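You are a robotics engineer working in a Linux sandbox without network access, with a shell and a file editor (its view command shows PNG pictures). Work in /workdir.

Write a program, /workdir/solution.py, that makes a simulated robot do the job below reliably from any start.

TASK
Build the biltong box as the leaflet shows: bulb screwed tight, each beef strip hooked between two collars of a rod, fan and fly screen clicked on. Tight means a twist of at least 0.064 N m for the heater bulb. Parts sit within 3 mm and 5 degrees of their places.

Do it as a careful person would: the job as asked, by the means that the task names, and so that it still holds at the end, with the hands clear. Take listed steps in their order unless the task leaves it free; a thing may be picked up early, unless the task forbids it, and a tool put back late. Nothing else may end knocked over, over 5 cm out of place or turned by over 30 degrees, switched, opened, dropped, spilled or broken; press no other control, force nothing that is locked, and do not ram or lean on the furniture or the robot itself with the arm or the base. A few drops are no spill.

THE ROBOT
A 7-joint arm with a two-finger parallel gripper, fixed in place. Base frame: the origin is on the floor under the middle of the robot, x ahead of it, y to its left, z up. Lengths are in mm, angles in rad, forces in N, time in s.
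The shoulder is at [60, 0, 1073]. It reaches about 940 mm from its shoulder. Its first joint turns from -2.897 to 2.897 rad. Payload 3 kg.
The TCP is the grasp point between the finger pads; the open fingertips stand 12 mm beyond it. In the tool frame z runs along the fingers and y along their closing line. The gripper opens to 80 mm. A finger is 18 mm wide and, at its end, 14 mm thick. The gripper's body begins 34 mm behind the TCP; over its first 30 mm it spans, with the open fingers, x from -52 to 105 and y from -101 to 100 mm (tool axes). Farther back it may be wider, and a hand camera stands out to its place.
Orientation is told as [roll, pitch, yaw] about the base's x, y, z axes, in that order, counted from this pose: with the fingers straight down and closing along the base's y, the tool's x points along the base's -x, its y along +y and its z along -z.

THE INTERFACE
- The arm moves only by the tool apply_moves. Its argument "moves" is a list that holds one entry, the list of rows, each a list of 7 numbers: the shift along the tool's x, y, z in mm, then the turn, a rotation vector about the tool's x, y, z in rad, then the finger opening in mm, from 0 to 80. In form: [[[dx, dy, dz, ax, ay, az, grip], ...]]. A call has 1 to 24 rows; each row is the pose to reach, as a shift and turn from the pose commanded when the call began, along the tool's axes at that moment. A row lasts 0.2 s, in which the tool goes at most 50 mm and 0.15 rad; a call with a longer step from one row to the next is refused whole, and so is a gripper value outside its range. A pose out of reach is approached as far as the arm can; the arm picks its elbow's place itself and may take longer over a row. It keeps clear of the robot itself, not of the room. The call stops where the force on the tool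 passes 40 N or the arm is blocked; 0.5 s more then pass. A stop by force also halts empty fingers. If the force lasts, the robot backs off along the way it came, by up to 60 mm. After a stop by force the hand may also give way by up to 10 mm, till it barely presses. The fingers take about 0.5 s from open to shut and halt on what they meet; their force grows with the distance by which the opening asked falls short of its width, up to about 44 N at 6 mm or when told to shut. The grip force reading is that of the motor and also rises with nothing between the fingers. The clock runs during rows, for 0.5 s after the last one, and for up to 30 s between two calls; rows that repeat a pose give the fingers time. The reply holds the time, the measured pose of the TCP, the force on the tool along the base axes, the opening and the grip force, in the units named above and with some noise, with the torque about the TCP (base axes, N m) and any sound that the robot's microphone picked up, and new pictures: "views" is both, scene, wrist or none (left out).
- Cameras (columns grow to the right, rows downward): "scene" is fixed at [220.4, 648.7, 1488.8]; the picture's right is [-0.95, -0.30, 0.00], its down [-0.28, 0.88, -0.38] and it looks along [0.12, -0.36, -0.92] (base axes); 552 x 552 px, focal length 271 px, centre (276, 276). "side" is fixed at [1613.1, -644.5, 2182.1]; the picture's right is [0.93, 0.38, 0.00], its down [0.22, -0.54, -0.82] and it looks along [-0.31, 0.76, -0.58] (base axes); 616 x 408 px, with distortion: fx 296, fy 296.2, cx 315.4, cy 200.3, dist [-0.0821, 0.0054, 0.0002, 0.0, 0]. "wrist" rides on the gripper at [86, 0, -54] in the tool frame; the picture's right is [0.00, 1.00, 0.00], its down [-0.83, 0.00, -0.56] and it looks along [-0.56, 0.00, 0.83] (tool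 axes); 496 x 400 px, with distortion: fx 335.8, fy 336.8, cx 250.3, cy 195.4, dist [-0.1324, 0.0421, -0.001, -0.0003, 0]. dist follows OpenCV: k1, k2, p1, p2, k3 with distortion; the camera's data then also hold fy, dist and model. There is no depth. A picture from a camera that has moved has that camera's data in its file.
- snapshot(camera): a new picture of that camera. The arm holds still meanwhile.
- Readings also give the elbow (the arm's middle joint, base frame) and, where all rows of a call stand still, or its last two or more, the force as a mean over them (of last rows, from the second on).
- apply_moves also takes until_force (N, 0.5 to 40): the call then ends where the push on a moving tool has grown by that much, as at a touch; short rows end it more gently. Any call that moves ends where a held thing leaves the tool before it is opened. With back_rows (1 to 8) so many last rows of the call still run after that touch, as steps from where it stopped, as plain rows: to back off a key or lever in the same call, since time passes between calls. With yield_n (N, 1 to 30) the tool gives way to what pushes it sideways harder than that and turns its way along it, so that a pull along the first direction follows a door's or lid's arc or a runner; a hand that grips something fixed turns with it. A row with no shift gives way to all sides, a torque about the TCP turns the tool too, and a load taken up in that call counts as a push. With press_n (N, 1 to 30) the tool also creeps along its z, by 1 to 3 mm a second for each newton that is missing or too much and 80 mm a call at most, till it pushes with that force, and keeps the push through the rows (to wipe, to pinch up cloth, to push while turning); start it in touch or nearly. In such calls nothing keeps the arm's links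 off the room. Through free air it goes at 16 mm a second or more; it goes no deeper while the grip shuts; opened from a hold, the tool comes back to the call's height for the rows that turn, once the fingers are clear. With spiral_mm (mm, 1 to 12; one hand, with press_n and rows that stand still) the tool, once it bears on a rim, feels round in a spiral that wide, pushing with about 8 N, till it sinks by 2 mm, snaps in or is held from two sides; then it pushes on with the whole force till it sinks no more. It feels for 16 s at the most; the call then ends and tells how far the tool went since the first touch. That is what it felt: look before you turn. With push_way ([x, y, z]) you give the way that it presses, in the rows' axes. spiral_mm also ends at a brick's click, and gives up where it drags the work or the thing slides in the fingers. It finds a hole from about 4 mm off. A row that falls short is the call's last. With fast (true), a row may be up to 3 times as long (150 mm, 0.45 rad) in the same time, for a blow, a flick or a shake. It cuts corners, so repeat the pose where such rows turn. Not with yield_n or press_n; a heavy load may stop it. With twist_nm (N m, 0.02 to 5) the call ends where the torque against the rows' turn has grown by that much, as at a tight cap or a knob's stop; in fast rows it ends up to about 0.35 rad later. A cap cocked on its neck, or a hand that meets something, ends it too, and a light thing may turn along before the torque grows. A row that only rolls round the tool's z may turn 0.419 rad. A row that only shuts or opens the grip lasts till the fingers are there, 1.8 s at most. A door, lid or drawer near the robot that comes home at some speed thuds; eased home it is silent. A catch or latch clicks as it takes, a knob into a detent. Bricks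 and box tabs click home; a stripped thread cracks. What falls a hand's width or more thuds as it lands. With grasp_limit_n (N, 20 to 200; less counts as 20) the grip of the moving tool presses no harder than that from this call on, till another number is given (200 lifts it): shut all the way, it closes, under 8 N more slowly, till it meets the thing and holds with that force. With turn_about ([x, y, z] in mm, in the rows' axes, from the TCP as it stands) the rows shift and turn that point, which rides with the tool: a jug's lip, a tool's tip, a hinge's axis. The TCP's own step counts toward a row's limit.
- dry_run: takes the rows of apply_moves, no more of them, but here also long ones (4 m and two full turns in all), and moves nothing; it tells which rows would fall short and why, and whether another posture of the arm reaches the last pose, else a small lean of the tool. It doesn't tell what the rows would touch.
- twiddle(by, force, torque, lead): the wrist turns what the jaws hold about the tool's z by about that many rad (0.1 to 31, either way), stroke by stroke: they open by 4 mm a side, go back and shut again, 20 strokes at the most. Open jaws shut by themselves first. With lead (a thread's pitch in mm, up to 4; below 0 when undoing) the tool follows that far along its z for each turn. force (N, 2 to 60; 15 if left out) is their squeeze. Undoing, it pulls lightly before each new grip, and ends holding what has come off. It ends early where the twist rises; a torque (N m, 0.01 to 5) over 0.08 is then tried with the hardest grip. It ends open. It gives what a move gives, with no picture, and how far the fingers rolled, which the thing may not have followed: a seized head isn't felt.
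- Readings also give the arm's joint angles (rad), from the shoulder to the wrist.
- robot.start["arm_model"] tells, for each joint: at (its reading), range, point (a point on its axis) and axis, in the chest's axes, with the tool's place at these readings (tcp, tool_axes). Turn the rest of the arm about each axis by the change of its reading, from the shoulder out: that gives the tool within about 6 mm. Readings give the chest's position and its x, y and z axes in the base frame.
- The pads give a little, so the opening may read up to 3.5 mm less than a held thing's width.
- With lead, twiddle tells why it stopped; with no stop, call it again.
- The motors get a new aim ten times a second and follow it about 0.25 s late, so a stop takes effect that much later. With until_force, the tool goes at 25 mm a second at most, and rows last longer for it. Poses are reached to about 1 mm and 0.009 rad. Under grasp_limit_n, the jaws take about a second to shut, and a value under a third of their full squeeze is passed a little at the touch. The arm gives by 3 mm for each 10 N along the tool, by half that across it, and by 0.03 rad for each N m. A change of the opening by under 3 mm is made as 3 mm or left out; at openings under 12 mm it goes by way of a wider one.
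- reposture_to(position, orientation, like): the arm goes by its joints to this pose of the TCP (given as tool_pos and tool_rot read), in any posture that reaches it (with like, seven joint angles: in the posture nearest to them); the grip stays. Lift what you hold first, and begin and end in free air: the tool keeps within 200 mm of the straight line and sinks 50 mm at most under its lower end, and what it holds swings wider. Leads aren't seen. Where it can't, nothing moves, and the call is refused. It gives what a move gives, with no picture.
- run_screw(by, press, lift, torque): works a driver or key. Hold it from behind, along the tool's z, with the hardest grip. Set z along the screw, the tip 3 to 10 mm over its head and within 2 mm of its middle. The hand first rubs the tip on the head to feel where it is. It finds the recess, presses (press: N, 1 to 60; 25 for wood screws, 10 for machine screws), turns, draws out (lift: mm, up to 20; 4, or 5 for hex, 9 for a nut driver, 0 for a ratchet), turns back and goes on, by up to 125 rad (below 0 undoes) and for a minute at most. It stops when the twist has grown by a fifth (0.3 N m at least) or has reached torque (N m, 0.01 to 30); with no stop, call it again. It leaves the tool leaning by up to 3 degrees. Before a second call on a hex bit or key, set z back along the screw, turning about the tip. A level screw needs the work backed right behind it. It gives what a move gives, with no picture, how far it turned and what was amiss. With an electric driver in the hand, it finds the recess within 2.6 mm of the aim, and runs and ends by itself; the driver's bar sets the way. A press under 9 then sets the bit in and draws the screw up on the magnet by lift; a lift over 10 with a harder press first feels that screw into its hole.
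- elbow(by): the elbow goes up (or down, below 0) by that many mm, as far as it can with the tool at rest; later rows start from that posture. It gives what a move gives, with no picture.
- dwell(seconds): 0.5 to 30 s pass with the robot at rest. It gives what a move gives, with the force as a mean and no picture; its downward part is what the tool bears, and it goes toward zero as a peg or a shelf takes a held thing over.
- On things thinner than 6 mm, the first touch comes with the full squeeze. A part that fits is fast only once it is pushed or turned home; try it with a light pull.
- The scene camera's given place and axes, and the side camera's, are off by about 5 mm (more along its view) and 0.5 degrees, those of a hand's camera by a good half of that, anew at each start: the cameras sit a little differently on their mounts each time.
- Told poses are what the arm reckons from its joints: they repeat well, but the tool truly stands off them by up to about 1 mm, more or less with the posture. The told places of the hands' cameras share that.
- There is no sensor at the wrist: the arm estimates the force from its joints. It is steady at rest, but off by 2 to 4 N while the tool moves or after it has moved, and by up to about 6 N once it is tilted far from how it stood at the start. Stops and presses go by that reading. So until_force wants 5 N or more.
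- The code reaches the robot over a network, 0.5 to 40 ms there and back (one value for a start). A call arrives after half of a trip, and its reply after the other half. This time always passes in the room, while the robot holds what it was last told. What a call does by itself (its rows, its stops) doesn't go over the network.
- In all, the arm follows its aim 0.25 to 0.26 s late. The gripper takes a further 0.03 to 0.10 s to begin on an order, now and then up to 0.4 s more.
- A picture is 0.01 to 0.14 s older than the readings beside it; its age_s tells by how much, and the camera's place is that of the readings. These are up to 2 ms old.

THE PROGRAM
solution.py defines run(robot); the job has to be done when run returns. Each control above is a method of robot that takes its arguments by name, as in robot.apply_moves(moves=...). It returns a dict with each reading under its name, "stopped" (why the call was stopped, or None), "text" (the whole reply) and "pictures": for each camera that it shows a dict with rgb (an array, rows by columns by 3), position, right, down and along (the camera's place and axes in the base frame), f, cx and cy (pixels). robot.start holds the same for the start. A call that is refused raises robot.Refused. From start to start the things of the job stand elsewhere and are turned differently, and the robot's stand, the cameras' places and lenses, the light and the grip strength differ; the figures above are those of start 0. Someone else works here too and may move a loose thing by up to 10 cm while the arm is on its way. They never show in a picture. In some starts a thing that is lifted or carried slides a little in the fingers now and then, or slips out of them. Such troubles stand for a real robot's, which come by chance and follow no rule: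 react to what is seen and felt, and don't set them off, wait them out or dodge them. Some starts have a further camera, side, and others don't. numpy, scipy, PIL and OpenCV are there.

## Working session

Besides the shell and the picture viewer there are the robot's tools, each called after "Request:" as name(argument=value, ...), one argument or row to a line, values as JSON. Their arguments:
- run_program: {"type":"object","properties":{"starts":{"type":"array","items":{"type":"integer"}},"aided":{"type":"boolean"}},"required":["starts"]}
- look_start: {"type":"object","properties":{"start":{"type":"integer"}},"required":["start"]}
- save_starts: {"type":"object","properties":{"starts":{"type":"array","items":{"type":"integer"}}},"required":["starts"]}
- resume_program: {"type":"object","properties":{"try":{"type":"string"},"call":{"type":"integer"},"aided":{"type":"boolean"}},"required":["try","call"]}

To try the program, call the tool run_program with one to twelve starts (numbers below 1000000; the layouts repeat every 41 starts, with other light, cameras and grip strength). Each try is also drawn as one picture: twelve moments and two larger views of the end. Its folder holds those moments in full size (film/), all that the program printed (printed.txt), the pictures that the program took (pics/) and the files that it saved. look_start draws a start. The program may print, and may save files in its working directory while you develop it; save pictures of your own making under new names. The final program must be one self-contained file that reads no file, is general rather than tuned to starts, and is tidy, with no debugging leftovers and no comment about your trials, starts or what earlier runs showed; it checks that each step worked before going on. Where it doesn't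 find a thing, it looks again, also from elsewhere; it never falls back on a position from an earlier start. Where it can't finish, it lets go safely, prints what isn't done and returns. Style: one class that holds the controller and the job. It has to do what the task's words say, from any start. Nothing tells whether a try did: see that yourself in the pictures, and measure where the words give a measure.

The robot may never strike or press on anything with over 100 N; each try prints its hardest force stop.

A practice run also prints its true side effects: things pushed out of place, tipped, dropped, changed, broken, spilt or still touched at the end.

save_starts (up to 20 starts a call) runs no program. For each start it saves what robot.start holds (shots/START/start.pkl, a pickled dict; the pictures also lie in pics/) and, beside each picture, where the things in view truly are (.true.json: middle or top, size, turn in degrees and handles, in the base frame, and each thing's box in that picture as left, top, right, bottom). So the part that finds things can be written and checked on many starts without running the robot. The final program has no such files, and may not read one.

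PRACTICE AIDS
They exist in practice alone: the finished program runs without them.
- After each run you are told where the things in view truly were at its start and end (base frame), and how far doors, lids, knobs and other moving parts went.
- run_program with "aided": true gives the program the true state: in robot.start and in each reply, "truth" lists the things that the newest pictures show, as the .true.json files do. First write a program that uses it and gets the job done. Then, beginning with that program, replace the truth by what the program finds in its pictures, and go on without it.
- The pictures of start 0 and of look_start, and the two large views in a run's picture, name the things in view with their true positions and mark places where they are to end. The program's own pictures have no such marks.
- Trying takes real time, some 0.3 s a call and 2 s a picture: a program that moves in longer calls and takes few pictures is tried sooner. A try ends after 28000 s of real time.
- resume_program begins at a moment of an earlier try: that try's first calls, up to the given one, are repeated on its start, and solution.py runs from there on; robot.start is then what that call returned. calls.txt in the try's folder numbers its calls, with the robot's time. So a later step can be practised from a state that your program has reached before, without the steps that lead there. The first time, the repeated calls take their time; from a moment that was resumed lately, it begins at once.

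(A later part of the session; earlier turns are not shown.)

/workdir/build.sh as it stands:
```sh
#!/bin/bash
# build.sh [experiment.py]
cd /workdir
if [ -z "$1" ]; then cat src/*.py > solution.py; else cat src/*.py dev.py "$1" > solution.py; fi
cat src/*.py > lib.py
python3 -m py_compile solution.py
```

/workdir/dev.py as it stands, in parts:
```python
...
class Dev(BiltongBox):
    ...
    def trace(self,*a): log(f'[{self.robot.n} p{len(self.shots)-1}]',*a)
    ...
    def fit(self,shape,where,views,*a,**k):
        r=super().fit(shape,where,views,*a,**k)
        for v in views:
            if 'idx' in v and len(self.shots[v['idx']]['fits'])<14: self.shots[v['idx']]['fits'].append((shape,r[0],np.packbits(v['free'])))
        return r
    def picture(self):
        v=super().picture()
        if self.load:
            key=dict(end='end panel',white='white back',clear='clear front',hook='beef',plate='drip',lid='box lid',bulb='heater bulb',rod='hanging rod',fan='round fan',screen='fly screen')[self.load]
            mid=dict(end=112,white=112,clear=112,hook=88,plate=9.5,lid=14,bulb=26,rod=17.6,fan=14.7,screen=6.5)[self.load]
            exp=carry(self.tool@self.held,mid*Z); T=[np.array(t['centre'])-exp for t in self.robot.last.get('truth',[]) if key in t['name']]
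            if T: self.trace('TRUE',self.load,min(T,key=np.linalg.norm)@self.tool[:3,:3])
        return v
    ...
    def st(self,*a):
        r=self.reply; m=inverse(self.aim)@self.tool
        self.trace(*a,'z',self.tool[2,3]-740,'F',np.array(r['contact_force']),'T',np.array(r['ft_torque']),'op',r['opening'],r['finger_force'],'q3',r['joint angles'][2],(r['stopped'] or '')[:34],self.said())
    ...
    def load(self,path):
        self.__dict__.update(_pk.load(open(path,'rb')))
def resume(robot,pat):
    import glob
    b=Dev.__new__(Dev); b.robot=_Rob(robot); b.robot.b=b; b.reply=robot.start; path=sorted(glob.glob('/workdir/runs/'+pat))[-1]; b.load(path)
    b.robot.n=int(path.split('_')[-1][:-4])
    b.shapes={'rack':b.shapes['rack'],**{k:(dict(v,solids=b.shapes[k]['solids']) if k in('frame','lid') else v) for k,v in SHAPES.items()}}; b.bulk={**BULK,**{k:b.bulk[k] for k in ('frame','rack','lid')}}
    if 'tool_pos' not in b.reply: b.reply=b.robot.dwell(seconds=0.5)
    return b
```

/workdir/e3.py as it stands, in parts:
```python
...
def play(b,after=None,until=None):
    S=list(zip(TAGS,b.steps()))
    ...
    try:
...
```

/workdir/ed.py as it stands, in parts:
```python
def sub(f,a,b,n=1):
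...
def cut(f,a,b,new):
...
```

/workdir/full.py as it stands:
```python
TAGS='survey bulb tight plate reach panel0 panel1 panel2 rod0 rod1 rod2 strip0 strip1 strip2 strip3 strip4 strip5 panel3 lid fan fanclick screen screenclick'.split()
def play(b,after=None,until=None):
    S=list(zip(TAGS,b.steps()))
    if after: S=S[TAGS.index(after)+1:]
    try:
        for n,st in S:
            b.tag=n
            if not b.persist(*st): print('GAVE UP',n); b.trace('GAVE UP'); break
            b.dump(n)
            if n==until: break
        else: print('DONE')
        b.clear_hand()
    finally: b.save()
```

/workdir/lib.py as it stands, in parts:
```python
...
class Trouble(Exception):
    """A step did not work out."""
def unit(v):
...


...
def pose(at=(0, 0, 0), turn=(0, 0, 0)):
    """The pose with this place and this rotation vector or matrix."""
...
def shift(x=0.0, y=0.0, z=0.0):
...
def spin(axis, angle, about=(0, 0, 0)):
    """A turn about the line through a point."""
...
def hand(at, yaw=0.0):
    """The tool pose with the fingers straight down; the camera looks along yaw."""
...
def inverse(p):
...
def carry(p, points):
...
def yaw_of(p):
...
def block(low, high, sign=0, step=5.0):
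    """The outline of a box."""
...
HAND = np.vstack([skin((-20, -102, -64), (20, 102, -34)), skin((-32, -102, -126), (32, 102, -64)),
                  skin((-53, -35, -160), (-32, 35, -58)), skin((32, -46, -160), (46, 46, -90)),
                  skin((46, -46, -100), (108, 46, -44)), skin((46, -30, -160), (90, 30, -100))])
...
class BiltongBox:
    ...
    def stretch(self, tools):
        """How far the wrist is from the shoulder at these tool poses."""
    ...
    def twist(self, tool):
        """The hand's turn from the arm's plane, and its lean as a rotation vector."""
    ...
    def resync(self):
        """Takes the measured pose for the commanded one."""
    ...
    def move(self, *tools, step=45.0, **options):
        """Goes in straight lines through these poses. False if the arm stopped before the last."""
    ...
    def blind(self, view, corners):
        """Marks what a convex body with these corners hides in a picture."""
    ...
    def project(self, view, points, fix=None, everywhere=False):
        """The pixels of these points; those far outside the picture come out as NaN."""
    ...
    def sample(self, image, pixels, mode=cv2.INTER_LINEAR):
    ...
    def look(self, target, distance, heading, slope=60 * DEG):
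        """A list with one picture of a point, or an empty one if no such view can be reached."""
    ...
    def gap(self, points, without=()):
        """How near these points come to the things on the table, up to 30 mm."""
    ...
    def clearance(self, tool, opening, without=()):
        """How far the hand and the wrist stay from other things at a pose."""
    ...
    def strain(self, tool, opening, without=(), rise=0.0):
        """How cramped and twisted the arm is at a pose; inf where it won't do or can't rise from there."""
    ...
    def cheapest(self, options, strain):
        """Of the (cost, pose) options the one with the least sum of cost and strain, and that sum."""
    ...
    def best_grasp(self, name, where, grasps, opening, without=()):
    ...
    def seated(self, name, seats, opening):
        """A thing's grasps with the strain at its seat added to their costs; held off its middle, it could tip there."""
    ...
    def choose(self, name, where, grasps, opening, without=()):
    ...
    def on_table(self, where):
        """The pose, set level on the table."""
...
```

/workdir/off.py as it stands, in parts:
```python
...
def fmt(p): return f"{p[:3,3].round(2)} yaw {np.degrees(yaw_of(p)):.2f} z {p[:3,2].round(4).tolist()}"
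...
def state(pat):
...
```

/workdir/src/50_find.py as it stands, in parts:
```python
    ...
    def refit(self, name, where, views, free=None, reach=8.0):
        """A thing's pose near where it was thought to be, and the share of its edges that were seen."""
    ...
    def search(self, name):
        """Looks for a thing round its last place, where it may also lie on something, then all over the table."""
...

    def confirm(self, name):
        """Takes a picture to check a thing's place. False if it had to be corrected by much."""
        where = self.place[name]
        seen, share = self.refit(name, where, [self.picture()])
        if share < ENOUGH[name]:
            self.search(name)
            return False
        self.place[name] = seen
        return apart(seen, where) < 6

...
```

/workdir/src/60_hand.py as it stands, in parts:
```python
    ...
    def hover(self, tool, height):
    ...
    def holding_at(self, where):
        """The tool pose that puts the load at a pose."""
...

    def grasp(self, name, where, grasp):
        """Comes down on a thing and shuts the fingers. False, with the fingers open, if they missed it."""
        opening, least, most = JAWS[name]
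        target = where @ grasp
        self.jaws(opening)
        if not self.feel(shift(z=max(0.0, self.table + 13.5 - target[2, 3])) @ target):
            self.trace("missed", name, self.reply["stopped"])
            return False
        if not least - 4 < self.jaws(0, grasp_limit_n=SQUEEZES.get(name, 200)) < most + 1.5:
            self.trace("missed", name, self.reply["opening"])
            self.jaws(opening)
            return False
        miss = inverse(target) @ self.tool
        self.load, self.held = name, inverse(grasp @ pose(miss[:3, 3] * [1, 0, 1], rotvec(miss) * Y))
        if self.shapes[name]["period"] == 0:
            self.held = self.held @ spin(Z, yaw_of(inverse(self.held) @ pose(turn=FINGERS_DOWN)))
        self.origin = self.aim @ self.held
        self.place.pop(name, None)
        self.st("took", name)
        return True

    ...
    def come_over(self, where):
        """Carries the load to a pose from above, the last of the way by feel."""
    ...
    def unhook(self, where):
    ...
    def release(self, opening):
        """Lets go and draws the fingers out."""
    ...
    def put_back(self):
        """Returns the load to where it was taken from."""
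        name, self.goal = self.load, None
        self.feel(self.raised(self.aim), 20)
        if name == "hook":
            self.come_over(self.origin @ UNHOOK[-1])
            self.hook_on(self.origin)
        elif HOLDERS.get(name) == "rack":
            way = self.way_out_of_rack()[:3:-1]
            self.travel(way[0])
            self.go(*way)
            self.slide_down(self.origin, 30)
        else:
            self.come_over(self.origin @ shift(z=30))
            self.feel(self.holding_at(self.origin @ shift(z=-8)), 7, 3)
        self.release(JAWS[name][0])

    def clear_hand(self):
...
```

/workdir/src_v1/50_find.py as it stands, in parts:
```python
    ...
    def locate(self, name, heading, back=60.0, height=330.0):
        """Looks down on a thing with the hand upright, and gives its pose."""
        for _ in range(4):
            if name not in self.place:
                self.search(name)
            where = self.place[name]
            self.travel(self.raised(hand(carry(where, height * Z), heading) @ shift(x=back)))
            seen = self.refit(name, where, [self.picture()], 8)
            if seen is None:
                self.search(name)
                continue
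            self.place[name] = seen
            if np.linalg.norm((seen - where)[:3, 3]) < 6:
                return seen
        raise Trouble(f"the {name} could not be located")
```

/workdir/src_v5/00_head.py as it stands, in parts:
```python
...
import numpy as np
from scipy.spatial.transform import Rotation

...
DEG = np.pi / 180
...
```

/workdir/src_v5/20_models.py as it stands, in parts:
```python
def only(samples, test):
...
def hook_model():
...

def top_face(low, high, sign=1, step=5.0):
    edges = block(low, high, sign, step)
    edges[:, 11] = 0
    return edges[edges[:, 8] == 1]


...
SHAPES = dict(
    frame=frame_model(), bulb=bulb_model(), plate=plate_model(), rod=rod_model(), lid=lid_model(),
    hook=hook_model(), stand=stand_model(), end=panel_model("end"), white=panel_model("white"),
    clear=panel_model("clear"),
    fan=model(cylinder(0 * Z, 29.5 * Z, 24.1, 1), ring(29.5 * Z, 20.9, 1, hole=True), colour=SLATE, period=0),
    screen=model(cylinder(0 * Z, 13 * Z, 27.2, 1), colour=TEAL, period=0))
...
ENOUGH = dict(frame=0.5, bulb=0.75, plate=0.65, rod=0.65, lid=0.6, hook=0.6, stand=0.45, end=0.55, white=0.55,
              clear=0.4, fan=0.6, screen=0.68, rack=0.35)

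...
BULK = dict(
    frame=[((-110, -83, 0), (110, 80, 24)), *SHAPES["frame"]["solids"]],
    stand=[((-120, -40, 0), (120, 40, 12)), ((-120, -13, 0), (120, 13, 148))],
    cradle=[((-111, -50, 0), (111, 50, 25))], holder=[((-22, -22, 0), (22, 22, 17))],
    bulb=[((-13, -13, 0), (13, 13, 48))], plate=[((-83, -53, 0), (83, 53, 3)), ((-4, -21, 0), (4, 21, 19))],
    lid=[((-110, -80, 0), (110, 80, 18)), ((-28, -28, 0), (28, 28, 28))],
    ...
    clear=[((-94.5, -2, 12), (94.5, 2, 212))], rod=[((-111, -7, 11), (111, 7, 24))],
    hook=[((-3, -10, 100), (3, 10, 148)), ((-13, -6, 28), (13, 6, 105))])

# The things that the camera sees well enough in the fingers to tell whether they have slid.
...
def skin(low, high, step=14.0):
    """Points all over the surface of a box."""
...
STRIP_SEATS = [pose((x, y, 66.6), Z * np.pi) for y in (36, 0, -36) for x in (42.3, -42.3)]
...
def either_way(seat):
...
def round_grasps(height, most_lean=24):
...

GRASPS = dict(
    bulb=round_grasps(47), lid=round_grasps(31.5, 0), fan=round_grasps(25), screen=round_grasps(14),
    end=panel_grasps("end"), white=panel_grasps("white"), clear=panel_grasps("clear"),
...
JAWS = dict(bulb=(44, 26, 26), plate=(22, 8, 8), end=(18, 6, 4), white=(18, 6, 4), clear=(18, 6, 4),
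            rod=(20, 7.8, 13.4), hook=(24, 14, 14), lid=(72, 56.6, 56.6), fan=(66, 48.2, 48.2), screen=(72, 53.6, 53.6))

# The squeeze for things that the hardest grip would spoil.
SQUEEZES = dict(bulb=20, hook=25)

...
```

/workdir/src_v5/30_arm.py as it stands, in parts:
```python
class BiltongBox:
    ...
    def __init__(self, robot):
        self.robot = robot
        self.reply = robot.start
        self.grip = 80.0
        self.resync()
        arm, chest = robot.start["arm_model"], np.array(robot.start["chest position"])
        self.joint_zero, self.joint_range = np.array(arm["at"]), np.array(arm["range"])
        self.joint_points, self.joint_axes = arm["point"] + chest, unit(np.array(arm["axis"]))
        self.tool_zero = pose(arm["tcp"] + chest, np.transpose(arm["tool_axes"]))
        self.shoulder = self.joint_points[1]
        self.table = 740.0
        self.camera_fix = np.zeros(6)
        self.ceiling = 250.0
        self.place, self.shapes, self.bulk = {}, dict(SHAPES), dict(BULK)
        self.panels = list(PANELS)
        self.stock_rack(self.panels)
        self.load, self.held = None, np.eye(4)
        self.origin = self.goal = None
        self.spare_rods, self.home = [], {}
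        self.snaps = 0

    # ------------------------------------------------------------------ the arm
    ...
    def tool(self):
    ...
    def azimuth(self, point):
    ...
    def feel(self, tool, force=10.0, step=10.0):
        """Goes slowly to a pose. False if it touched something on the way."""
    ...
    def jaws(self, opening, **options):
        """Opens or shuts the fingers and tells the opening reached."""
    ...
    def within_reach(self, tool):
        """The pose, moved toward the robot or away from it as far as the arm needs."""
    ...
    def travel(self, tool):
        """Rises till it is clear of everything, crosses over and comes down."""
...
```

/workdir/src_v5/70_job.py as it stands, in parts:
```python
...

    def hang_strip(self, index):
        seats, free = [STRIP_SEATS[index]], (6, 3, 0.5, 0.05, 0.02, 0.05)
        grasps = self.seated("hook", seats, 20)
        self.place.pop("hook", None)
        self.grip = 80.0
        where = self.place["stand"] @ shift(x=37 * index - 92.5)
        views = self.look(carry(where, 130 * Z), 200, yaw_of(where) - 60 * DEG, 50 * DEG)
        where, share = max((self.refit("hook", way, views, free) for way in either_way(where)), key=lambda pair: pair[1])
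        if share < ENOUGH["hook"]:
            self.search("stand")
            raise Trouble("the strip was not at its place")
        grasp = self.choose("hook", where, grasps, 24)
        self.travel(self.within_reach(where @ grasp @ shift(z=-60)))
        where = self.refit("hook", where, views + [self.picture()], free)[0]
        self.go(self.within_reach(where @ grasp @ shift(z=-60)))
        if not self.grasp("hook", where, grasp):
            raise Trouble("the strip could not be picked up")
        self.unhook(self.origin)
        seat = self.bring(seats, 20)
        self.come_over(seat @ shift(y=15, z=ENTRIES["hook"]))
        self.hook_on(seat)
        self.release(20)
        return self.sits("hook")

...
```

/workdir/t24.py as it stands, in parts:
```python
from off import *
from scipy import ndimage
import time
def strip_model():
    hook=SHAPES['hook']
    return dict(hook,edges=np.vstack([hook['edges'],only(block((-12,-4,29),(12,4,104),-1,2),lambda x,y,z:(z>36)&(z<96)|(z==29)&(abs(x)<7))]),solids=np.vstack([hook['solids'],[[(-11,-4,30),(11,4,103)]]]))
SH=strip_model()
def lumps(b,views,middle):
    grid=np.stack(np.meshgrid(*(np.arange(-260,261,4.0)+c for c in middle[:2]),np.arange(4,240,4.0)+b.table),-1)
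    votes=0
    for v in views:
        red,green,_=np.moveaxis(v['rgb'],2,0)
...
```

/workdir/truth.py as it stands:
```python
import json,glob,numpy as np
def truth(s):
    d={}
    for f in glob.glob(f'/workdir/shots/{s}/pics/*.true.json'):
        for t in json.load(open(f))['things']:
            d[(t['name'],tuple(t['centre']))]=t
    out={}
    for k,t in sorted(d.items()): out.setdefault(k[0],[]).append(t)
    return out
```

View /workdir/v/m.png

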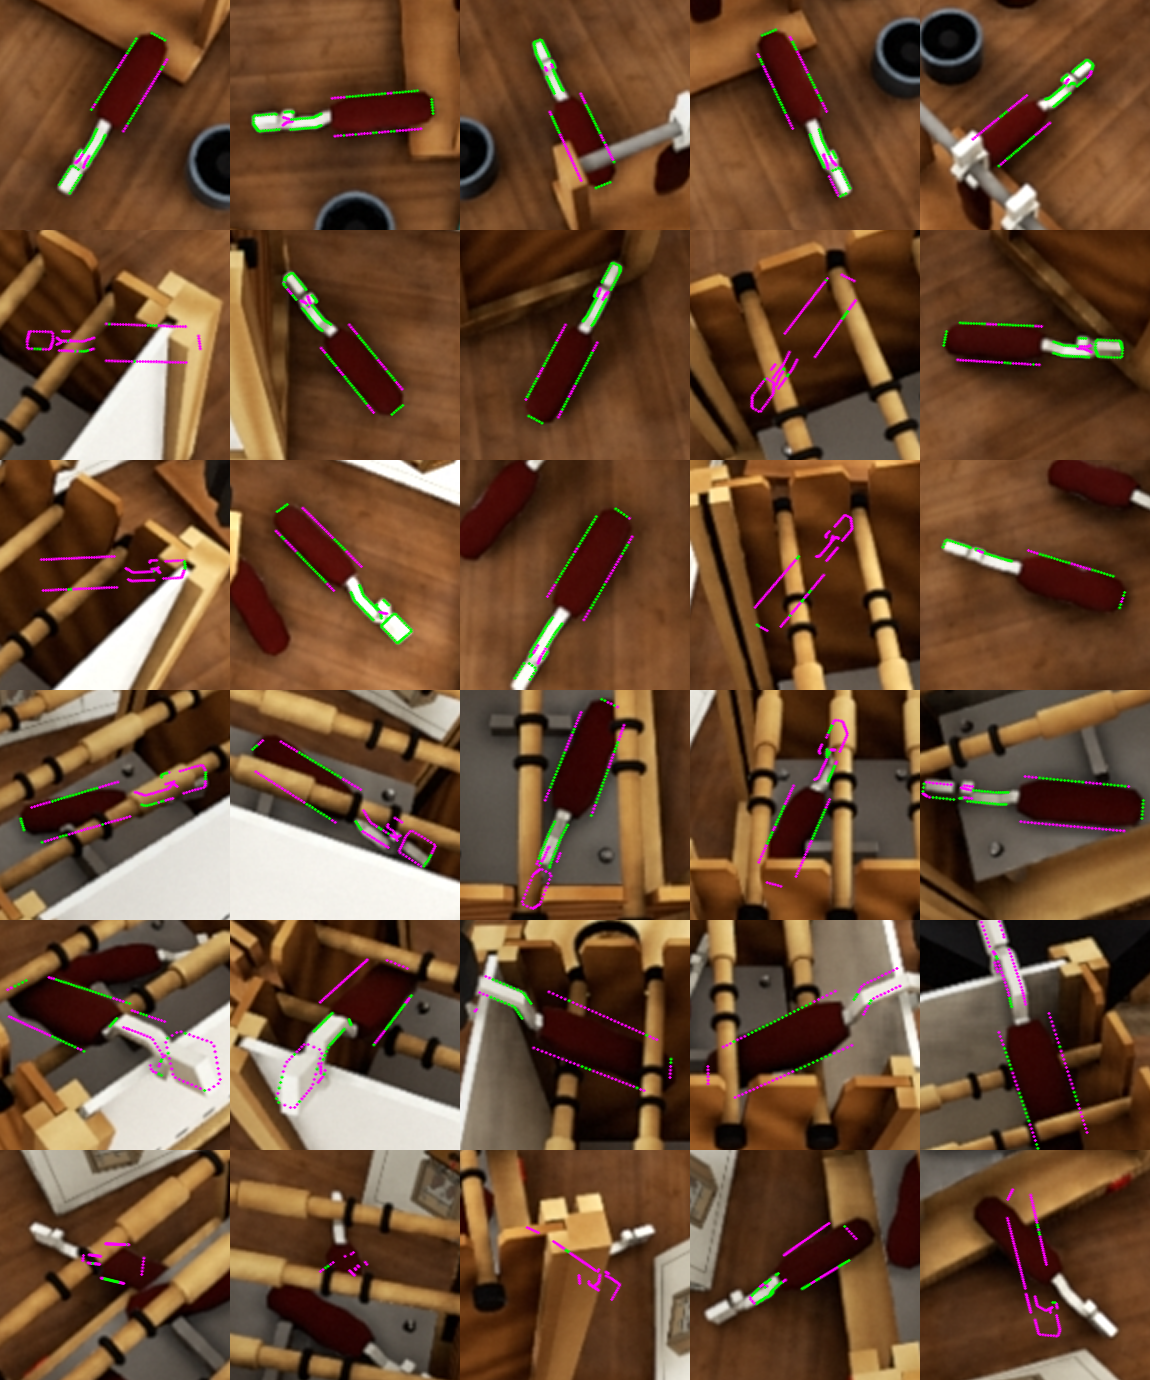

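```bash
cd /workdir; cat > /tmp/e.py <<'EOF'
import sys; sys.path.insert(0,'/workdir')
from ed import *
sub('00_head.py','from scipy.spatial.transform import Rotation','from scipy import ndimage\nfrom scipy.spatial.transform import Rotation')
sub('20_models.py','''def top_face(''','''def strip_model():
    """A hook with its beef strip."""
    hook = hook_model()
    meat = only(block((-11, -3.5, 29), (11, 3.5, 104), -1, 2), lambda x, y, z: (abs(z - 66) < 30) | (z < 30) & (abs(x) < 7))
    return dict(hook, edges=np.vstack([hook["edges"], meat]))


def top_face(''')
sub('20_models.py','hook=hook_model(), stand','hook=hook_model(), strip=strip_model(), stand')
sub('20_models.py','screen=0.68, rack=0.35)','screen=0.68, rack=0.35, strip=0.36)')
sub('20_models.py','''    stand=[((-120, -40, 0), (120, 40, 12)), ((-120, -13, 0), (120, 13, 148))],
''','''    stand=[((-120, -40, 0), (120, 40, 12)), ((-120, -4, 121), (120, 4, 129)), *SHAPES["stand"]["solids"],
           ((-106, -10, 28), (106, 10, 148))],
''')
sub('20_models.py','''    hook=[((-3, -10, 100), (3, 10, 148)), ((-13, -6, 28), (13, 6, 105))])
''','''    **dict.fromkeys(("hook", "strip"), [((-3, -10, 100), (3, 10, 148)), ((-13, -6, 28), (13, 6, 105))]))
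''')
sub('20_models.py','''GRASPS = dict(
''','''def strip_grasps(heights, leans):
    """Grasps across a fallen strip at these heights, the hand leaning from its top by these angles."""
    return [(0.2 * abs(lean) + 10 * (side % 2 == 0),
             pose(height * Z, Z * side * np.pi / 2) @ spin(Y, lean * DEG) @ hand((aside, 0, 4), yaw))
            for height, lean, side, yaw, aside in itertools.product(heights, leans, range(4), (0, np.pi), (0, 4))]


TAB_GRASPS = strip_grasps([141], range(0, 57, 8))

GRASPS = dict(
    strip=strip_grasps([42, 66, 90], range(60, 136, 15)),
''')
sub('20_models.py','hook=(24, 14, 14),','hook=(24, 6, 14), strip=(42, 6, 28),')
sub('20_models.py','SQUEEZES = dict(bulb=20, hook=25)','SQUEEZES = dict(bulb=20, hook=25, strip=20)')
sub('30_arm.py','''        self.spare_rods, self.home = [], {}
''','''        self.spare_rods, self.home = [], {}
        self.pegs = [shift(x=37 * k - 92.5) for k in range(len(STRIP_SEATS))]
''')
sub('50_find.py','''    def confirm(self, name):''','''    def red_lumps(self, middle, distance, hanging):
        """Looks at a point from all sides. Gives the middle and the axis of each red lump, and the views that show it."""
        grid = np.stack(np.meshgrid(*(np.arange(-240, 241, 4) + at for at in middle[:2]),
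                                    np.arange(4, 260, 4) + self.table), axis=-1)
        views, votes = [], []
        for turn in (-80, -25, 30, 100, 170):
            for view in self.look(middle, distance, self.azimuth(middle) + turn * DEG, 65 * DEG):
                for where in hanging:
                    self.blind(view, carry(where, skin((-17, -12, 24), (17, 12, 108), 500)))
                red, green, _ = np.moveaxis(view["rgb"], 2, 0)
                meat = (red - green > 0.42 * (red + green + 10)) * view["free"]
                pixels = self.project(view, grid.reshape(len(grid), -1, 3))
                votes.append(self.sample(meat, pixels, cv2.INTER_NEAREST).reshape(grid.shape[:3]))
                views.append(view)
        lumps = []
        for least in range(len(views), 1, -1):
            labels = ndimage.label(sum(votes) >= least)[0]
            sizes = np.bincount(labels[labels > 0], minlength=1)
            for label in np.argsort(-sizes)[:np.sum(sizes > 70)]:
                cloud = grid[labels == label]
                axis = np.linalg.svd(cloud - cloud.mean(axis=0), full_matrices=False)[2][0]
                clear = [view for view, vote in zip(views, votes) if vote[labels == label].mean() > 0.7]
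                lumps.append((cloud.mean(axis=0), axis, clear))
        return lumps

    def find_strip(self, index, near):
        """The pose of a strip that has fallen, in whatever way it lies."""
        frame, stand = self.place["frame"], self.place["stand"]
        hanging = [frame @ seat for seat in STRIP_SEATS[:index]] + [stand @ peg for peg in self.pegs[index + 1:]]
        for middle in (near, carry(stand, 40 * Z), carry(frame, 100 * Z)):
            lumps = self.red_lumps(middle, 450, hanging)
            for centre, axis, views in self.red_lumps(lumps[0][0], 300, hanging)[:4] if lumps else []:
                side = unit(np.cross(axis, (0.01, 0.02, 1)))
                guesses = [pose(centre, np.c_[side, np.cross(up, side), up]) @ pose(-66 * Z, Z * roll * DEG)
                           for up in (axis, -axis) for roll in range(0, 360, 45)]
                fits = [self.fit(self.shapes["strip"], guess, views, (6, 6, 8, 0.2, 0.2, 0.3), 14, pivot=shift(z=80))
                        for guess in guesses]
                where, share = max(fits, key=lambda pair: pair[1])
                self.trace("strip", len(views), np.array([f[1] for f in fits]), carry(where, 88 * Z), where[:3, :3].T.ravel())
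                if share > ENOUGH["strip"]:
                    return where
        raise Trouble("the strip was not found")

    def confirm(self, name):''')
sub('60_hand.py','''        self.jaws(opening)
        if not self.feel(shift(z=max(0.0, self.table + 13.5 - target[2, 3])) @ target):
''','''        self.jaws(opening)
        if not self.feel(shift(z=max(0.0, 1.5 - self.tips_over_table(target, opening))) @ target):
''')
sub('60_hand.py','''    def grasp(self, name, where, grasp):''','''    def tips_over_table(self, tool, opening):
        return carry(tool, skin((-9, -opening / 2 - 14, 0), (9, opening / 2 + 14, 12), 500))[:, 2].min() - self.table

    def grasp(self, name, where, grasp):''')
sub('60_hand.py','''            self.come_over(self.origin @ shift(z=30))
            self.feel(self.holding_at(self.origin @ shift(z=-8)), 7, 3)
        self.release(JAWS[name][0])
''','''            self.come_over(shift(z=30) @ self.origin)
            self.feel(self.holding_at(shift(z=-8) @ self.origin), 7, 3)
        self.release(min(JAWS[name][0], self.reply["opening"] + 14))
''')
cut('70_job.py','    def hang_strip(self, index):','        grasp = self.choose("hook", where, grasps, 24)','''    def strip_ways(self, name, where, grasps):
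        """Those grasps of a fallen strip that come from above and keep the fingertips off the table."""
        return [(cost + 30 * (1 + tool[2, 2]), grasp) for cost, grasp in grasps
                if (tool := where @ grasp)[2, 2] < -0.62 and self.tips_over_table(tool, JAWS[name][0]) > -5]

    def tab_grasp(self, where):
        return self.best_grasp("strip", where, self.strip_ways("hook", where, TAB_GRASPS), JAWS["hook"][0])

    def pick_strip(self, name, where, grasp):
        """Takes a fallen strip and draws it out along its length if that points up."""
        self.grip = JAWS[name][0]
        self.travel(self.hover(where @ grasp, 50))
        if not self.grasp(name, where, grasp):
            raise Trouble("the fallen strip could not be picked up")
        if where[2, 2] > 0.96:
            self.unhook(self.origin)
        else:
            self.feel(self.within_reach(pose(60 * (where[:3, 2] if where[2, 2] > 0.3 else Z)) @ self.aim))

    def lay_strip_free(self, where):
        """Takes a strip by the meat and lays it between frame and stand, where its tab can be got at."""
        grasp = self.choose("strip", where, self.strip_ways("strip", where, GRASPS["strip"]), JAWS["strip"][0])
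        self.pick_strip("strip", where, grasp)
        middle = (self.place["frame"] + self.place["stand"])[:3, 3] / 2
        flat = min((pose(10 * Z, Y * np.pi / 2) @ pose(-88 * Z, Z * k * np.pi / 2) for k in range(4)),
                   key=lambda lying: self.holding_at(lying)[2, 2])
        spots = [(0.1 * np.hypot(x, y), pose(middle + (x, y, 0), Z * yaw * DEG) @ flat)
                 for x, y, yaw in itertools.product((-50, 0, 50), (-50, 0, 50), range(0, 360, 30))]

        def trouble(spot):
            if self.gap(carry(spot, skin((-13, -9, 28), (13, 9, 148)))) < 10:
                return np.inf
            return self.strain(self.holding_at(spot), JAWS["strip"][0]) + self.tab_grasp(spot)[0]

        spot = self.cheapest(spots, trouble)[1]
        if spot is None:
            raise Trouble("there is no room to lay the strip down")
        self.origin = spot
        self.put_back()

    def rehang_strip(self, index):
        """Finds a strip that has fallen and hangs it back on the stand. True if it hangs in its seat after all."""
        stand = self.place["stand"]
        near = np.r_[(self.place.pop("hook", stand) + stand)[:2, 3] / 2, self.table + 40]
        for _ in range(3):
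            where = self.find_strip(index, near)
            near, grasp = carry(where, 88 * Z), self.tab_grasp(where)[1]
            if np.linalg.norm(near - carry(self.place["frame"] @ STRIP_SEATS[index], 88 * Z)) < 5 and where[2, 2] > 0.98:
                return True
            if grasp is not None:
                break
            self.lay_strip_free(where)
            near = carry(self.place.pop("strip"), 88 * Z)
        else:
            raise Trouble("the fallen strip's tab is out of reach")
        self.pegs[index] = shift(x=max(37 * index - 110, -84))
        self.pick_strip("hook", where, grasp)
        self.origin = min(either_way(stand @ self.pegs[index]),
                          key=lambda peg: self.strain(self.holding_at(peg), 16, ("stand",)))
        self.put_back()
        return False

    def hang_strip(self, index):
        seats, free = [STRIP_SEATS[index]], (6, 3, 0.5, 0.05, 0.02, 0.05)
        self.bulk["stand"] = BULK["stand"][:-1] + [carry(peg, box) for peg in self.pegs[index + 1:] for box in BULK["hook"]]
        self.grip = 80.0
        for again in (False, True):
            if again:
                self.search("stand")
            where = self.place["stand"] @ self.pegs[index]
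            views = self.look(carry(where, 130 * Z), 200, yaw_of(where) - 60 * DEG, 50 * DEG)
            where, share = max((self.refit("hook", way, views, free) for way in either_way(where)), key=lambda pair: pair[1])
            if share >= ENOUGH["hook"]:
                break
        else:
            return self.rehang_strip(index)
        self.place.pop("hook", None)
        grasps = self.seated("hook", seats, 20)
''')
EOF
python3 /tmp/e.py; python3 - <<'EOF'
s=open('/workdir/dev.py').read()
s=s.replace("    if 'tool_pos' not in b.reply","    b.__dict__.setdefault('pegs',[shift(x=37*k-92.5) for k in range(6)])\n    if 'tool_pos' not in b.reply")
s=s.replace("hook='beef',","hook='beef',strip='beef',").replace("hook=88,","hook=88,strip=88,")
open('/workdir/dev.py','w').write(s)
EOF
cat full.py > e3.py; cat >> e3.py <<'EOF'
def run(robot):
    play(resume(robot,'038_start18/state_strip0*'),after='strip0',until='strip2')
EOF
./build.sh e3.py; cat runs/038_start18/calls.txt | sed -n '480,486p' | cut -c1-150
```

```text
480 1113.8 s apply_moves
481 1115.3 s apply_moves
482 1117.5 s apply_moves
483 1118.2 s apply_moves
484 1121.4 s apply_moves
485 1122.3 s apply_moves
486 1122.3 s snapshot
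```

```bash
cd /workdir; cat full.py > e3.py; cat >> e3.py <<'EOF'
def run(robot):
    b=resume(robot,'038_start18/state_strip0*'); b.resync(); b.robot.n=483; b.place['hook']=b.on_table(b.tool)
    play(b,after='strip0',until='strip1')
EOF
./build.sh e3.py
```

```text
(no output)
```

Request:
resume_program(
  try="runs/038_start18",
  call=483,
  aided=true,
)

```text
start 18: the program ran to its end; ended at 1453 s after 227 calls; force stops 0; side effects: none; picture: runs/040_start18/film.png
truly, at the start (base frame, mm): biltong box frame middle [434.0, 557.0, 852.0], turned -130.0 degrees; drip plate middle [584.0, 423.0, 749.0], turned -127.0 degrees; notched end panel middle [323.0, 775.0, 852.0], turned -46.0 degrees; notched end panel middle [352.0, 803.0, 852.0], turned -46.0 degrees; clear front panel middle [380.0, 831.0, 852.0], turned -46.0 degrees; white back panel middle [409.0, 858.0, 852.0], turned -46.0 degrees; hanging rod middle [242.0, 404.0, 758.0], turned -37.0 degrees; hanging rod middle [264.0, 432.0, 758.0], turned -37.0 degrees; hanging rod middle [286.0, 461.0, 758.0], turned -37.0 degrees; hooked beef strip middle [584.0, 244.0, 828.0], turned 44.0 degrees; hooked beef strip middle [611.0, 269.0, 828.0], turned 44.0 degrees; hooked beef strip middle [637.0, 295.0, 828.0], turned 44.0 degrees; hooked beef strip middle [664.0, 321.0, 828.0], turned 44.0 degrees; hooked beef strip middle [690.0, 347.0, 828.0], turned 44.0 degrees; hooked beef strip middle [716.0, 373.0, 828.0], turned 44.0 degrees; biltong box lid middle [142.0, 746.0, 754.0], turned -56.0 degrees
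truly, at the end (base frame, mm): biltong box frame middle [417.0, 536.0, 852.0], turned -129.0 degrees; drip plate middle [418.0, 535.0, 823.0], turned 51.0 degrees; notched end panel middle [355.0, 459.0, 864.0], turned -39.0 degrees; notched end panel middle [481.0, 612.0, 864.0], turned -39.0 degrees; clear front panel middle [374.0, 791.0, 852.0], turned -57.0 degrees; white back panel middle [472.0, 492.0, 864.0], turned -129.0 degrees; hanging rod middle [445.0, 513.0, 932.0], turned -129.0 degrees; hanging rod middle [419.0, 537.0, 932.0], turned -129.0 degrees; hanging rod middle [391.0, 560.0, 932.0], turned 51.0 degrees; hooked beef strip middle [419.0, 481.0, 895.0], turned 51.0 degrees; hooked beef strip middle [500.0, 406.0, 748.0], turned 43.0 degrees; hooked beef strip middle [637.0, 295.0, 828.0], turned 44.0 degrees; hooked beef strip middle [663.0, 321.0, 828.0], turned 44.0 degrees; hooked beef strip middle [690.0, 347.0, 828.0], turned 44.0 degrees; hooked beef strip middle [716.0, 373.0, 828.0], turned 44.0 degrees; biltong box lid middle [142.0, 746.0, 754.0], turned -56.0 degrees
strip 2: there is no room to take hold of the strip
strip 2: there is no room to take hold of the strip
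strip 2: there is no room to take hold of the strip
strip 2: there is no room to take hold of the strip
strip 2: there is no room to take hold of the strip
GAVE UP strip1
```

```bash
cd /workdir; grep -E "\] strip " runs/040_start18/log.txt | head -2 | cut -c1-300; cat > t25.py <<'EOF'
from off import *
b=state('038_start18/state_strip0*'); b.bulk={**BULK,**{k:b.bulk[k] for k in ('frame','rack','lid')}}
S=pickle.load(open('runs/040_start18/shots.pkl','rb'))
w=[f[1] for s in S for f in s['fits'] if len(f[0]['edges'])==len(SHAPES['strip']['edges'])][0]
print(w, inverse(b.place['frame'])@w)
for k,p in b.place.items(): print(k,fmt(p))
for c,g in b.strip_ways('strip',w,GRASPS['strip']):
    t=w@g; print(fmt(g),round(c),round(b.stretch(t)),round(b.twist(t)[0],2),round(b.clearance(t,42,('strip',)),1), round(b.gap(carry(t,HAND)),1))
EOF
python3 t25.py | head -70
```

```text
[526 p13] strip 5 [0.76 0.76 0.45 0.45 0.65 0.67 0.4  0.73 0.4  0.41 0.22 0.32 0.37 0.4  0.22 0.37] [498.73 407.1  748.35] [ 0.72  0.69 -0.02 -0.07  0.04 -1.   -0.69  0.72  0.08]
[571 p27] strip 5 [0.73 0.73 0.43 0.43 0.64 0.64 0.4  0.7  0.38 0.36 0.2  0.31 0.34 0.41 0.21 0.35] [498.67 407.09 748.4 ] [ 0.72  0.69 -0.02 -0.06  0.04 -1.   -0.69  0.72  0.07]
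[[  0.72  -0.07  -0.69 559.31]
 [  0.69   0.04   0.72 343.63]
 [ -0.02  -1.     0.08 741.58]
 [  0.     0.     0.     1.  ]] [[ -0.99   0.01  -0.13  60.38]
 [  0.13  -0.08  -0.99 230.95]
 [ -0.02  -1.     0.08   1.67]
 [  0.     0.     0.     1.  ]]
frame [417.93 535.97 739.91] yaw -129.03 z [-0.0, 0.0, 1.0]
rack [358.64 782.6  740.06] yaw -56.98 z [-0.0, -0.0001, 1.0]
cradle [273.26 447.04 740.03] yaw 158.75 z [-0.0001, -0.0001, 1.0]
stand [648.13 309.02 740.  ] yaw 44.69 z [0.0, 0.0, 1.0]
lid [141.43 746.63 740.  ] yaw 124.77 z [0.0, 0.0, 1.0]
fan [473.35 344.45 740.  ] yaw 0.00 z [0.0, 0.0, 1.0]
screen [456.72 224.93 740.  ] yaw 0.00 z [0.0, 0.0, 1.0]
holder [379.67 280.77 740.  ] yaw 0.00 z [0.0, 0.0, 1.0]
[-0.   -4.9  39.17] yaw 90.00 z [0.0, 0.9659, -0.2588] 16 528 -1.47 -2.7 -1.9
[-0.   -4.9  39.17] yaw -90.00 z [0.0, 0.9659, -0.2588] 16 528 1.67 -2.7 9.8
[-0. -4. 42.] yaw 90.00 z [0.0, 1.0, -0.0] 18 531 -1.48 -1.7 1.5
[-0. -4. 38.] yaw 90.00 z [0.0, 1.0, -0.0] 18 531 -1.47 -9.1 4.6
[-0. -4. 42.] yaw -153.43 z [0.0, 1.0, -0.0] 18 531 1.66 -1.7 2.5
[-0. -4. 38.] yaw -153.43 z [0.0, 1.0, -0.0] 18 531 1.67 -1.5 -1.5
[-0.   -5.46 64.54] yaw 90.00 z [0.0, 0.866, -0.5] 15 532 -1.51 -21.9 -21.9
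[-0.   -5.46 64.54] yaw -90.00 z [0.0, 0.866, -0.5] 15 532 1.63 -4.3 -2.5
[-0.   -3.86 67.04] yaw 90.00 z [0.0, 0.9659, -0.2588] 16 527 -1.52 -9.5 -9.5
[-0.   -4.9  63.17] yaw 90.00 z [0.0, 0.9659, -0.2588] 16 527 -1.51 -7.6 -7.6
[-0.   -3.86 67.04] yaw -90.00 z [0.0, 0.9659, -0.2588] 16 527 1.62 -5.3 9.0
[-0.   -4.9  63.17] yaw -90.00 z [0.0, 0.9659, -0.2588] 16 527 1.63 -2.6 12.1
[-0. -4. 66.] yaw 90.00 z [0.0, 1.0, -0.0] 18 528 -1.52 -2.7 -1.9
[-0. -4. 62.] yaw 90.00 z [0.0, 1.0, -0.0] 18 529 -1.51 -2.4 -1.9
[-0. -4. 66.] yaw -153.43 z [0.0, 1.0, -0.0] 18 528 1.62 -2.7 13.8
[-0. -4. 62.] yaw -153.43 z [0.0, 1.0, -0.0] 18 529 1.63 -2.4 13.6
[-0.   -3.86 64.96] yaw -90.00 z [0.0, 0.9659, 0.2588] 23 536 -1.52 -2.4 2.2
[-0.   -3.86 64.96] yaw 90.00 z [0.0, 0.9659, 0.2588] 23 536 1.62 -2.4 3.0
[-0.   -3.46 92.  ] yaw 90.00 z [0.0, 0.866, -0.5] 15 535 -1.56 -26.2 -26.2
[-0.   -5.46 88.54] yaw 90.00 z [0.0, 0.866, -0.5] 15 534 -1.55 -25.0 -25.0
[-0.   -3.46 92.  ] yaw -90.00 z [0.0, 0.866, -0.5] 15 535 1.58 -8.7 -8.7
[-0.   -5.46 88.54] yaw -90.00 z [0.0, 0.866, -0.5] 15 534 1.59 -9.7 -9.7
[-0.   -3.86 91.04] yaw 90.00 z [0.0, 0.9659, -0.2588] 16 527 -1.56 -23.3 -23.3
[-0.   -4.9  87.17] yaw 90.00 z [0.0, 0.9659, -0.2588] 16 527 -1.55 -24.0 -24.0
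[-0.   -3.86 91.04] yaw -90.00 z [0.0, 0.9659, -0.2588] 16 527 1.58 -1.9 -1.9
[-0.   -4.9  87.17] yaw -90.00 z [0.0, 0.9659, -0.2588] 16 527 1.59 -2.0 -2.0
[-0. -4. 90.] yaw 90.00 z [0.0, 1.0, -0.0] 18 526 -1.56 -12.3 -12.3
[-0. -4. 86.] yaw 90.00 z [0.0, 1.0, -0.0] 18 527 -1.55 -12.2 -12.2
[-0. -4. 90.] yaw -153.43 z [0.0, 1.0, -0.0] 18 526 1.58 -9.4 15.2
[-0. -4. 86.] yaw -153.43 z [0.0, 1.0, -0.0] 18 527 1.59 -11.8 15.1
[-0.   -3.86 88.96] yaw -90.00 z [0.0, 0.9659, 0.2588] 23 532 -1.56 -1.9 -1.9
[-0.   -2.83 85.1 ] yaw -90.00 z [0.0, 0.9659, 0.2588] 23 533 -1.55 -2.3 -1.9
[-0.   -3.86 88.96] yaw 90.00 z [0.0, 0.9659, 0.2588] 23 532 1.58 -9.1 8.3
[-0.   -2.83 85.1 ] yaw 90.00 z [0.0, 0.9659, 0.2588] 23 533 1.59 -2.3 6.9
[-0.   -3.46 88.  ] yaw -90.00 z [0.0, 0.866, 0.5] 29 545 -1.56 -3.0 -0.6
[-0.   -3.46 88.  ] yaw 90.00 z [0.0, 0.866, 0.5] 29 545 1.58 -13.7 -0.6
[-0.   -2.83 87.17] yaw -90.00 z [0.0, 0.7071, 0.7071] 37 563 -1.56 -10.9 -10.9
[-0.   -2.83 87.17] yaw 90.00 z [0.0, 0.7071, 0.7071] 37 563 1.58 -43.1 -10.9
```

```bash
cd /workdir; cat > /tmp/e.py <<'EOF'
import sys; sys.path.insert(0,'/workdir')
from ed import *
sub('20_models.py','strip=(42, 6, 28)','strip=(36, 6, 28)')
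sub('70_job.py','''    def lay_strip_free(self, where):
        """Takes a strip by the meat and lays it between frame and stand, where its tab can be got at."""
        grasp = self.choose("strip", where, self.strip_ways("strip", where, GRASPS["strip"]), JAWS["strip"][0])
        self.pick_strip("strip", where, grasp)
''','''    def meat_grasp(self, where):
        return self.best_grasp("strip", where, self.strip_ways("strip", where, GRASPS["strip"]), JAWS["strip"][0])

    def draw_strip_out(self, where):
        """Draws a strip that cannot be grasped out into the open, with the fingertips on its meat."""
        points = carry(where, skin((-8, -4, 28), (8, 4, 148)))
        margin = min(self.gap(points), 2.0) - 1.5
        ways = [length * np.array([np.cos(angle), np.sin(angle), 0]) for angle in np.arange(16) * np.pi / 8
                for length in (40, 70)]
        way = self.cheapest([(-self.gap(points + way), way) for way in ways
                             if all(self.gap(points + share * way) > margin for share in (0.2, 0.5, 0.8))],
                            lambda way: min(self.tab_grasp(pose(way) @ where)[0], 80.0,
                                            self.meat_grasp(pose(way) @ where)[0] + 20))[1]
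        touches = [(cost, pose(carry(where, height * Z)) @ touch) for height in (45, 66, 87) for cost, touch in round_grasps(17, 40)]
        touch = way is not None and self.cheapest(touches, lambda t: self.strain(t, 0) + self.strain(pose(way) @ t, 0))[1]
        if not isinstance(touch, np.ndarray):
            raise Trouble("the fallen strip is out of reach")
        self.trace("draw", way, touch)
        self.grip = 0.0
        self.travel(self.hover(touch, 25))
        self.feel(shift(z=-12) @ touch, 5, 2)
        self.st("pressed")
        self.move(pose(way) @ self.aim, step=4, press_n=6, push_way=(-self.aim[2, :3]).tolist())
        self.st("drawn")
        self.resync()

    def lay_strip_free(self, where, grasp):
        """Takes a strip by the meat and lays it between frame and stand, where its tab can be got at."""
        self.pick_strip("strip", where, grasp)
''')
sub('70_job.py','''            self.lay_strip_free(where)
            near = carry(self.place.pop("strip"), 88 * Z)
''','''            grasp = self.meat_grasp(where)[1]
            if grasp is None or FORCE_DRAW and not _:
                self.draw_strip_out(where)
            else:
                self.lay_strip_free(where, grasp)
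                near = carry(self.place.pop("strip"), 88 * Z)
''')
sub('70_job.py','''        for _ in range(3):
            where = self.find_strip''','''        for _ in range(4):
            where = self.find_strip''')
EOF
python3 /tmp/e.py; echo "FORCE_DRAW=True" >> e3.py; ./build.sh e3.py
```

```text
(no output)
```

Request:
resume_program(
  try="runs/038_start18",
  call=483,
  aided=true,
)

```text
start 18: the program ran to its end; ended at 2021 s after 468 calls; force stops 0; side effects: none; picture: runs/041_start18/film.png
truly, at the start (base frame, mm): biltong box frame middle [434.0, 557.0, 852.0], turned -130.0 degrees; drip plate middle [584.0, 423.0, 749.0], turned -127.0 degrees; notched end panel middle [323.0, 775.0, 852.0], turned -46.0 degrees; notched end panel middle [352.0, 803.0, 852.0], turned -46.0 degrees; clear front panel middle [380.0, 831.0, 852.0], turned -46.0 degrees; white back panel middle [409.0, 858.0, 852.0], turned -46.0 degrees; hanging rod middle [242.0, 404.0, 758.0], turned -37.0 degrees; hanging rod middle [264.0, 432.0, 758.0], turned -37.0 degrees; hanging rod middle [286.0, 461.0, 758.0], turned -37.0 degrees; hooked beef strip middle [584.0, 244.0, 828.0], turned 44.0 degrees; hooked beef strip middle [611.0, 269.0, 828.0], turned 44.0 degrees; hooked beef strip middle [637.0, 295.0, 828.0], turned 44.0 degrees; hooked beef strip middle [664.0, 321.0, 828.0], turned 44.0 degrees; hooked beef strip middle [690.0, 347.0, 828.0], turned 44.0 degrees; hooked beef strip middle [716.0, 373.0, 828.0], turned 44.0 degrees; biltong box lid middle [142.0, 746.0, 754.0], turned -56.0 degrees
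truly, at the end (base frame, mm): biltong box frame middle [417.0, 536.0, 852.0], turned -129.0 degrees; drip plate middle [418.0, 535.0, 823.0], turned 51.0 degrees; notched end panel middle [355.0, 459.0, 864.0], turned -39.0 degrees; notched end panel middle [481.0, 612.0, 864.0], turned -39.0 degrees; clear front panel middle [374.0, 791.0, 852.0], turned -57.0 degrees; white back panel middle [472.0, 492.0, 864.0], turned -129.0 degrees; hanging rod middle [445.0, 513.0, 932.0], turned -129.0 degrees; hanging rod middle [419.0, 537.0, 932.0], turned -129.0 degrees; hanging rod middle [391.0, 560.0, 932.0], turned 51.0 degrees; hooked beef strip middle [419.0, 481.0, 895.0], turned 51.0 degrees; hooked beef strip middle [636.0, 475.0, 748.0], turned 44.0 degrees; hooked beef strip middle [646.0, 289.0, 828.0], turned 38.0 degrees; hooked beef strip middle [674.0, 312.0, 828.0], turned 38.0 degrees; hooked beef strip middle [698.0, 330.0, 828.0], turned 38.0 degrees; hooked beef strip middle [730.0, 356.0, 828.0], turned 38.0 degrees; biltong box lid middle [142.0, 746.0, 754.0], turned -56.0 degrees
strip 2: there is no room to lay the strip down
strip 2: there is no room to lay the strip down
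strip 2: there is no room to lay the strip down
strip 2: there is no room to lay the strip down
strip 2: there is no room to lay the strip down
GAVE UP strip1
```

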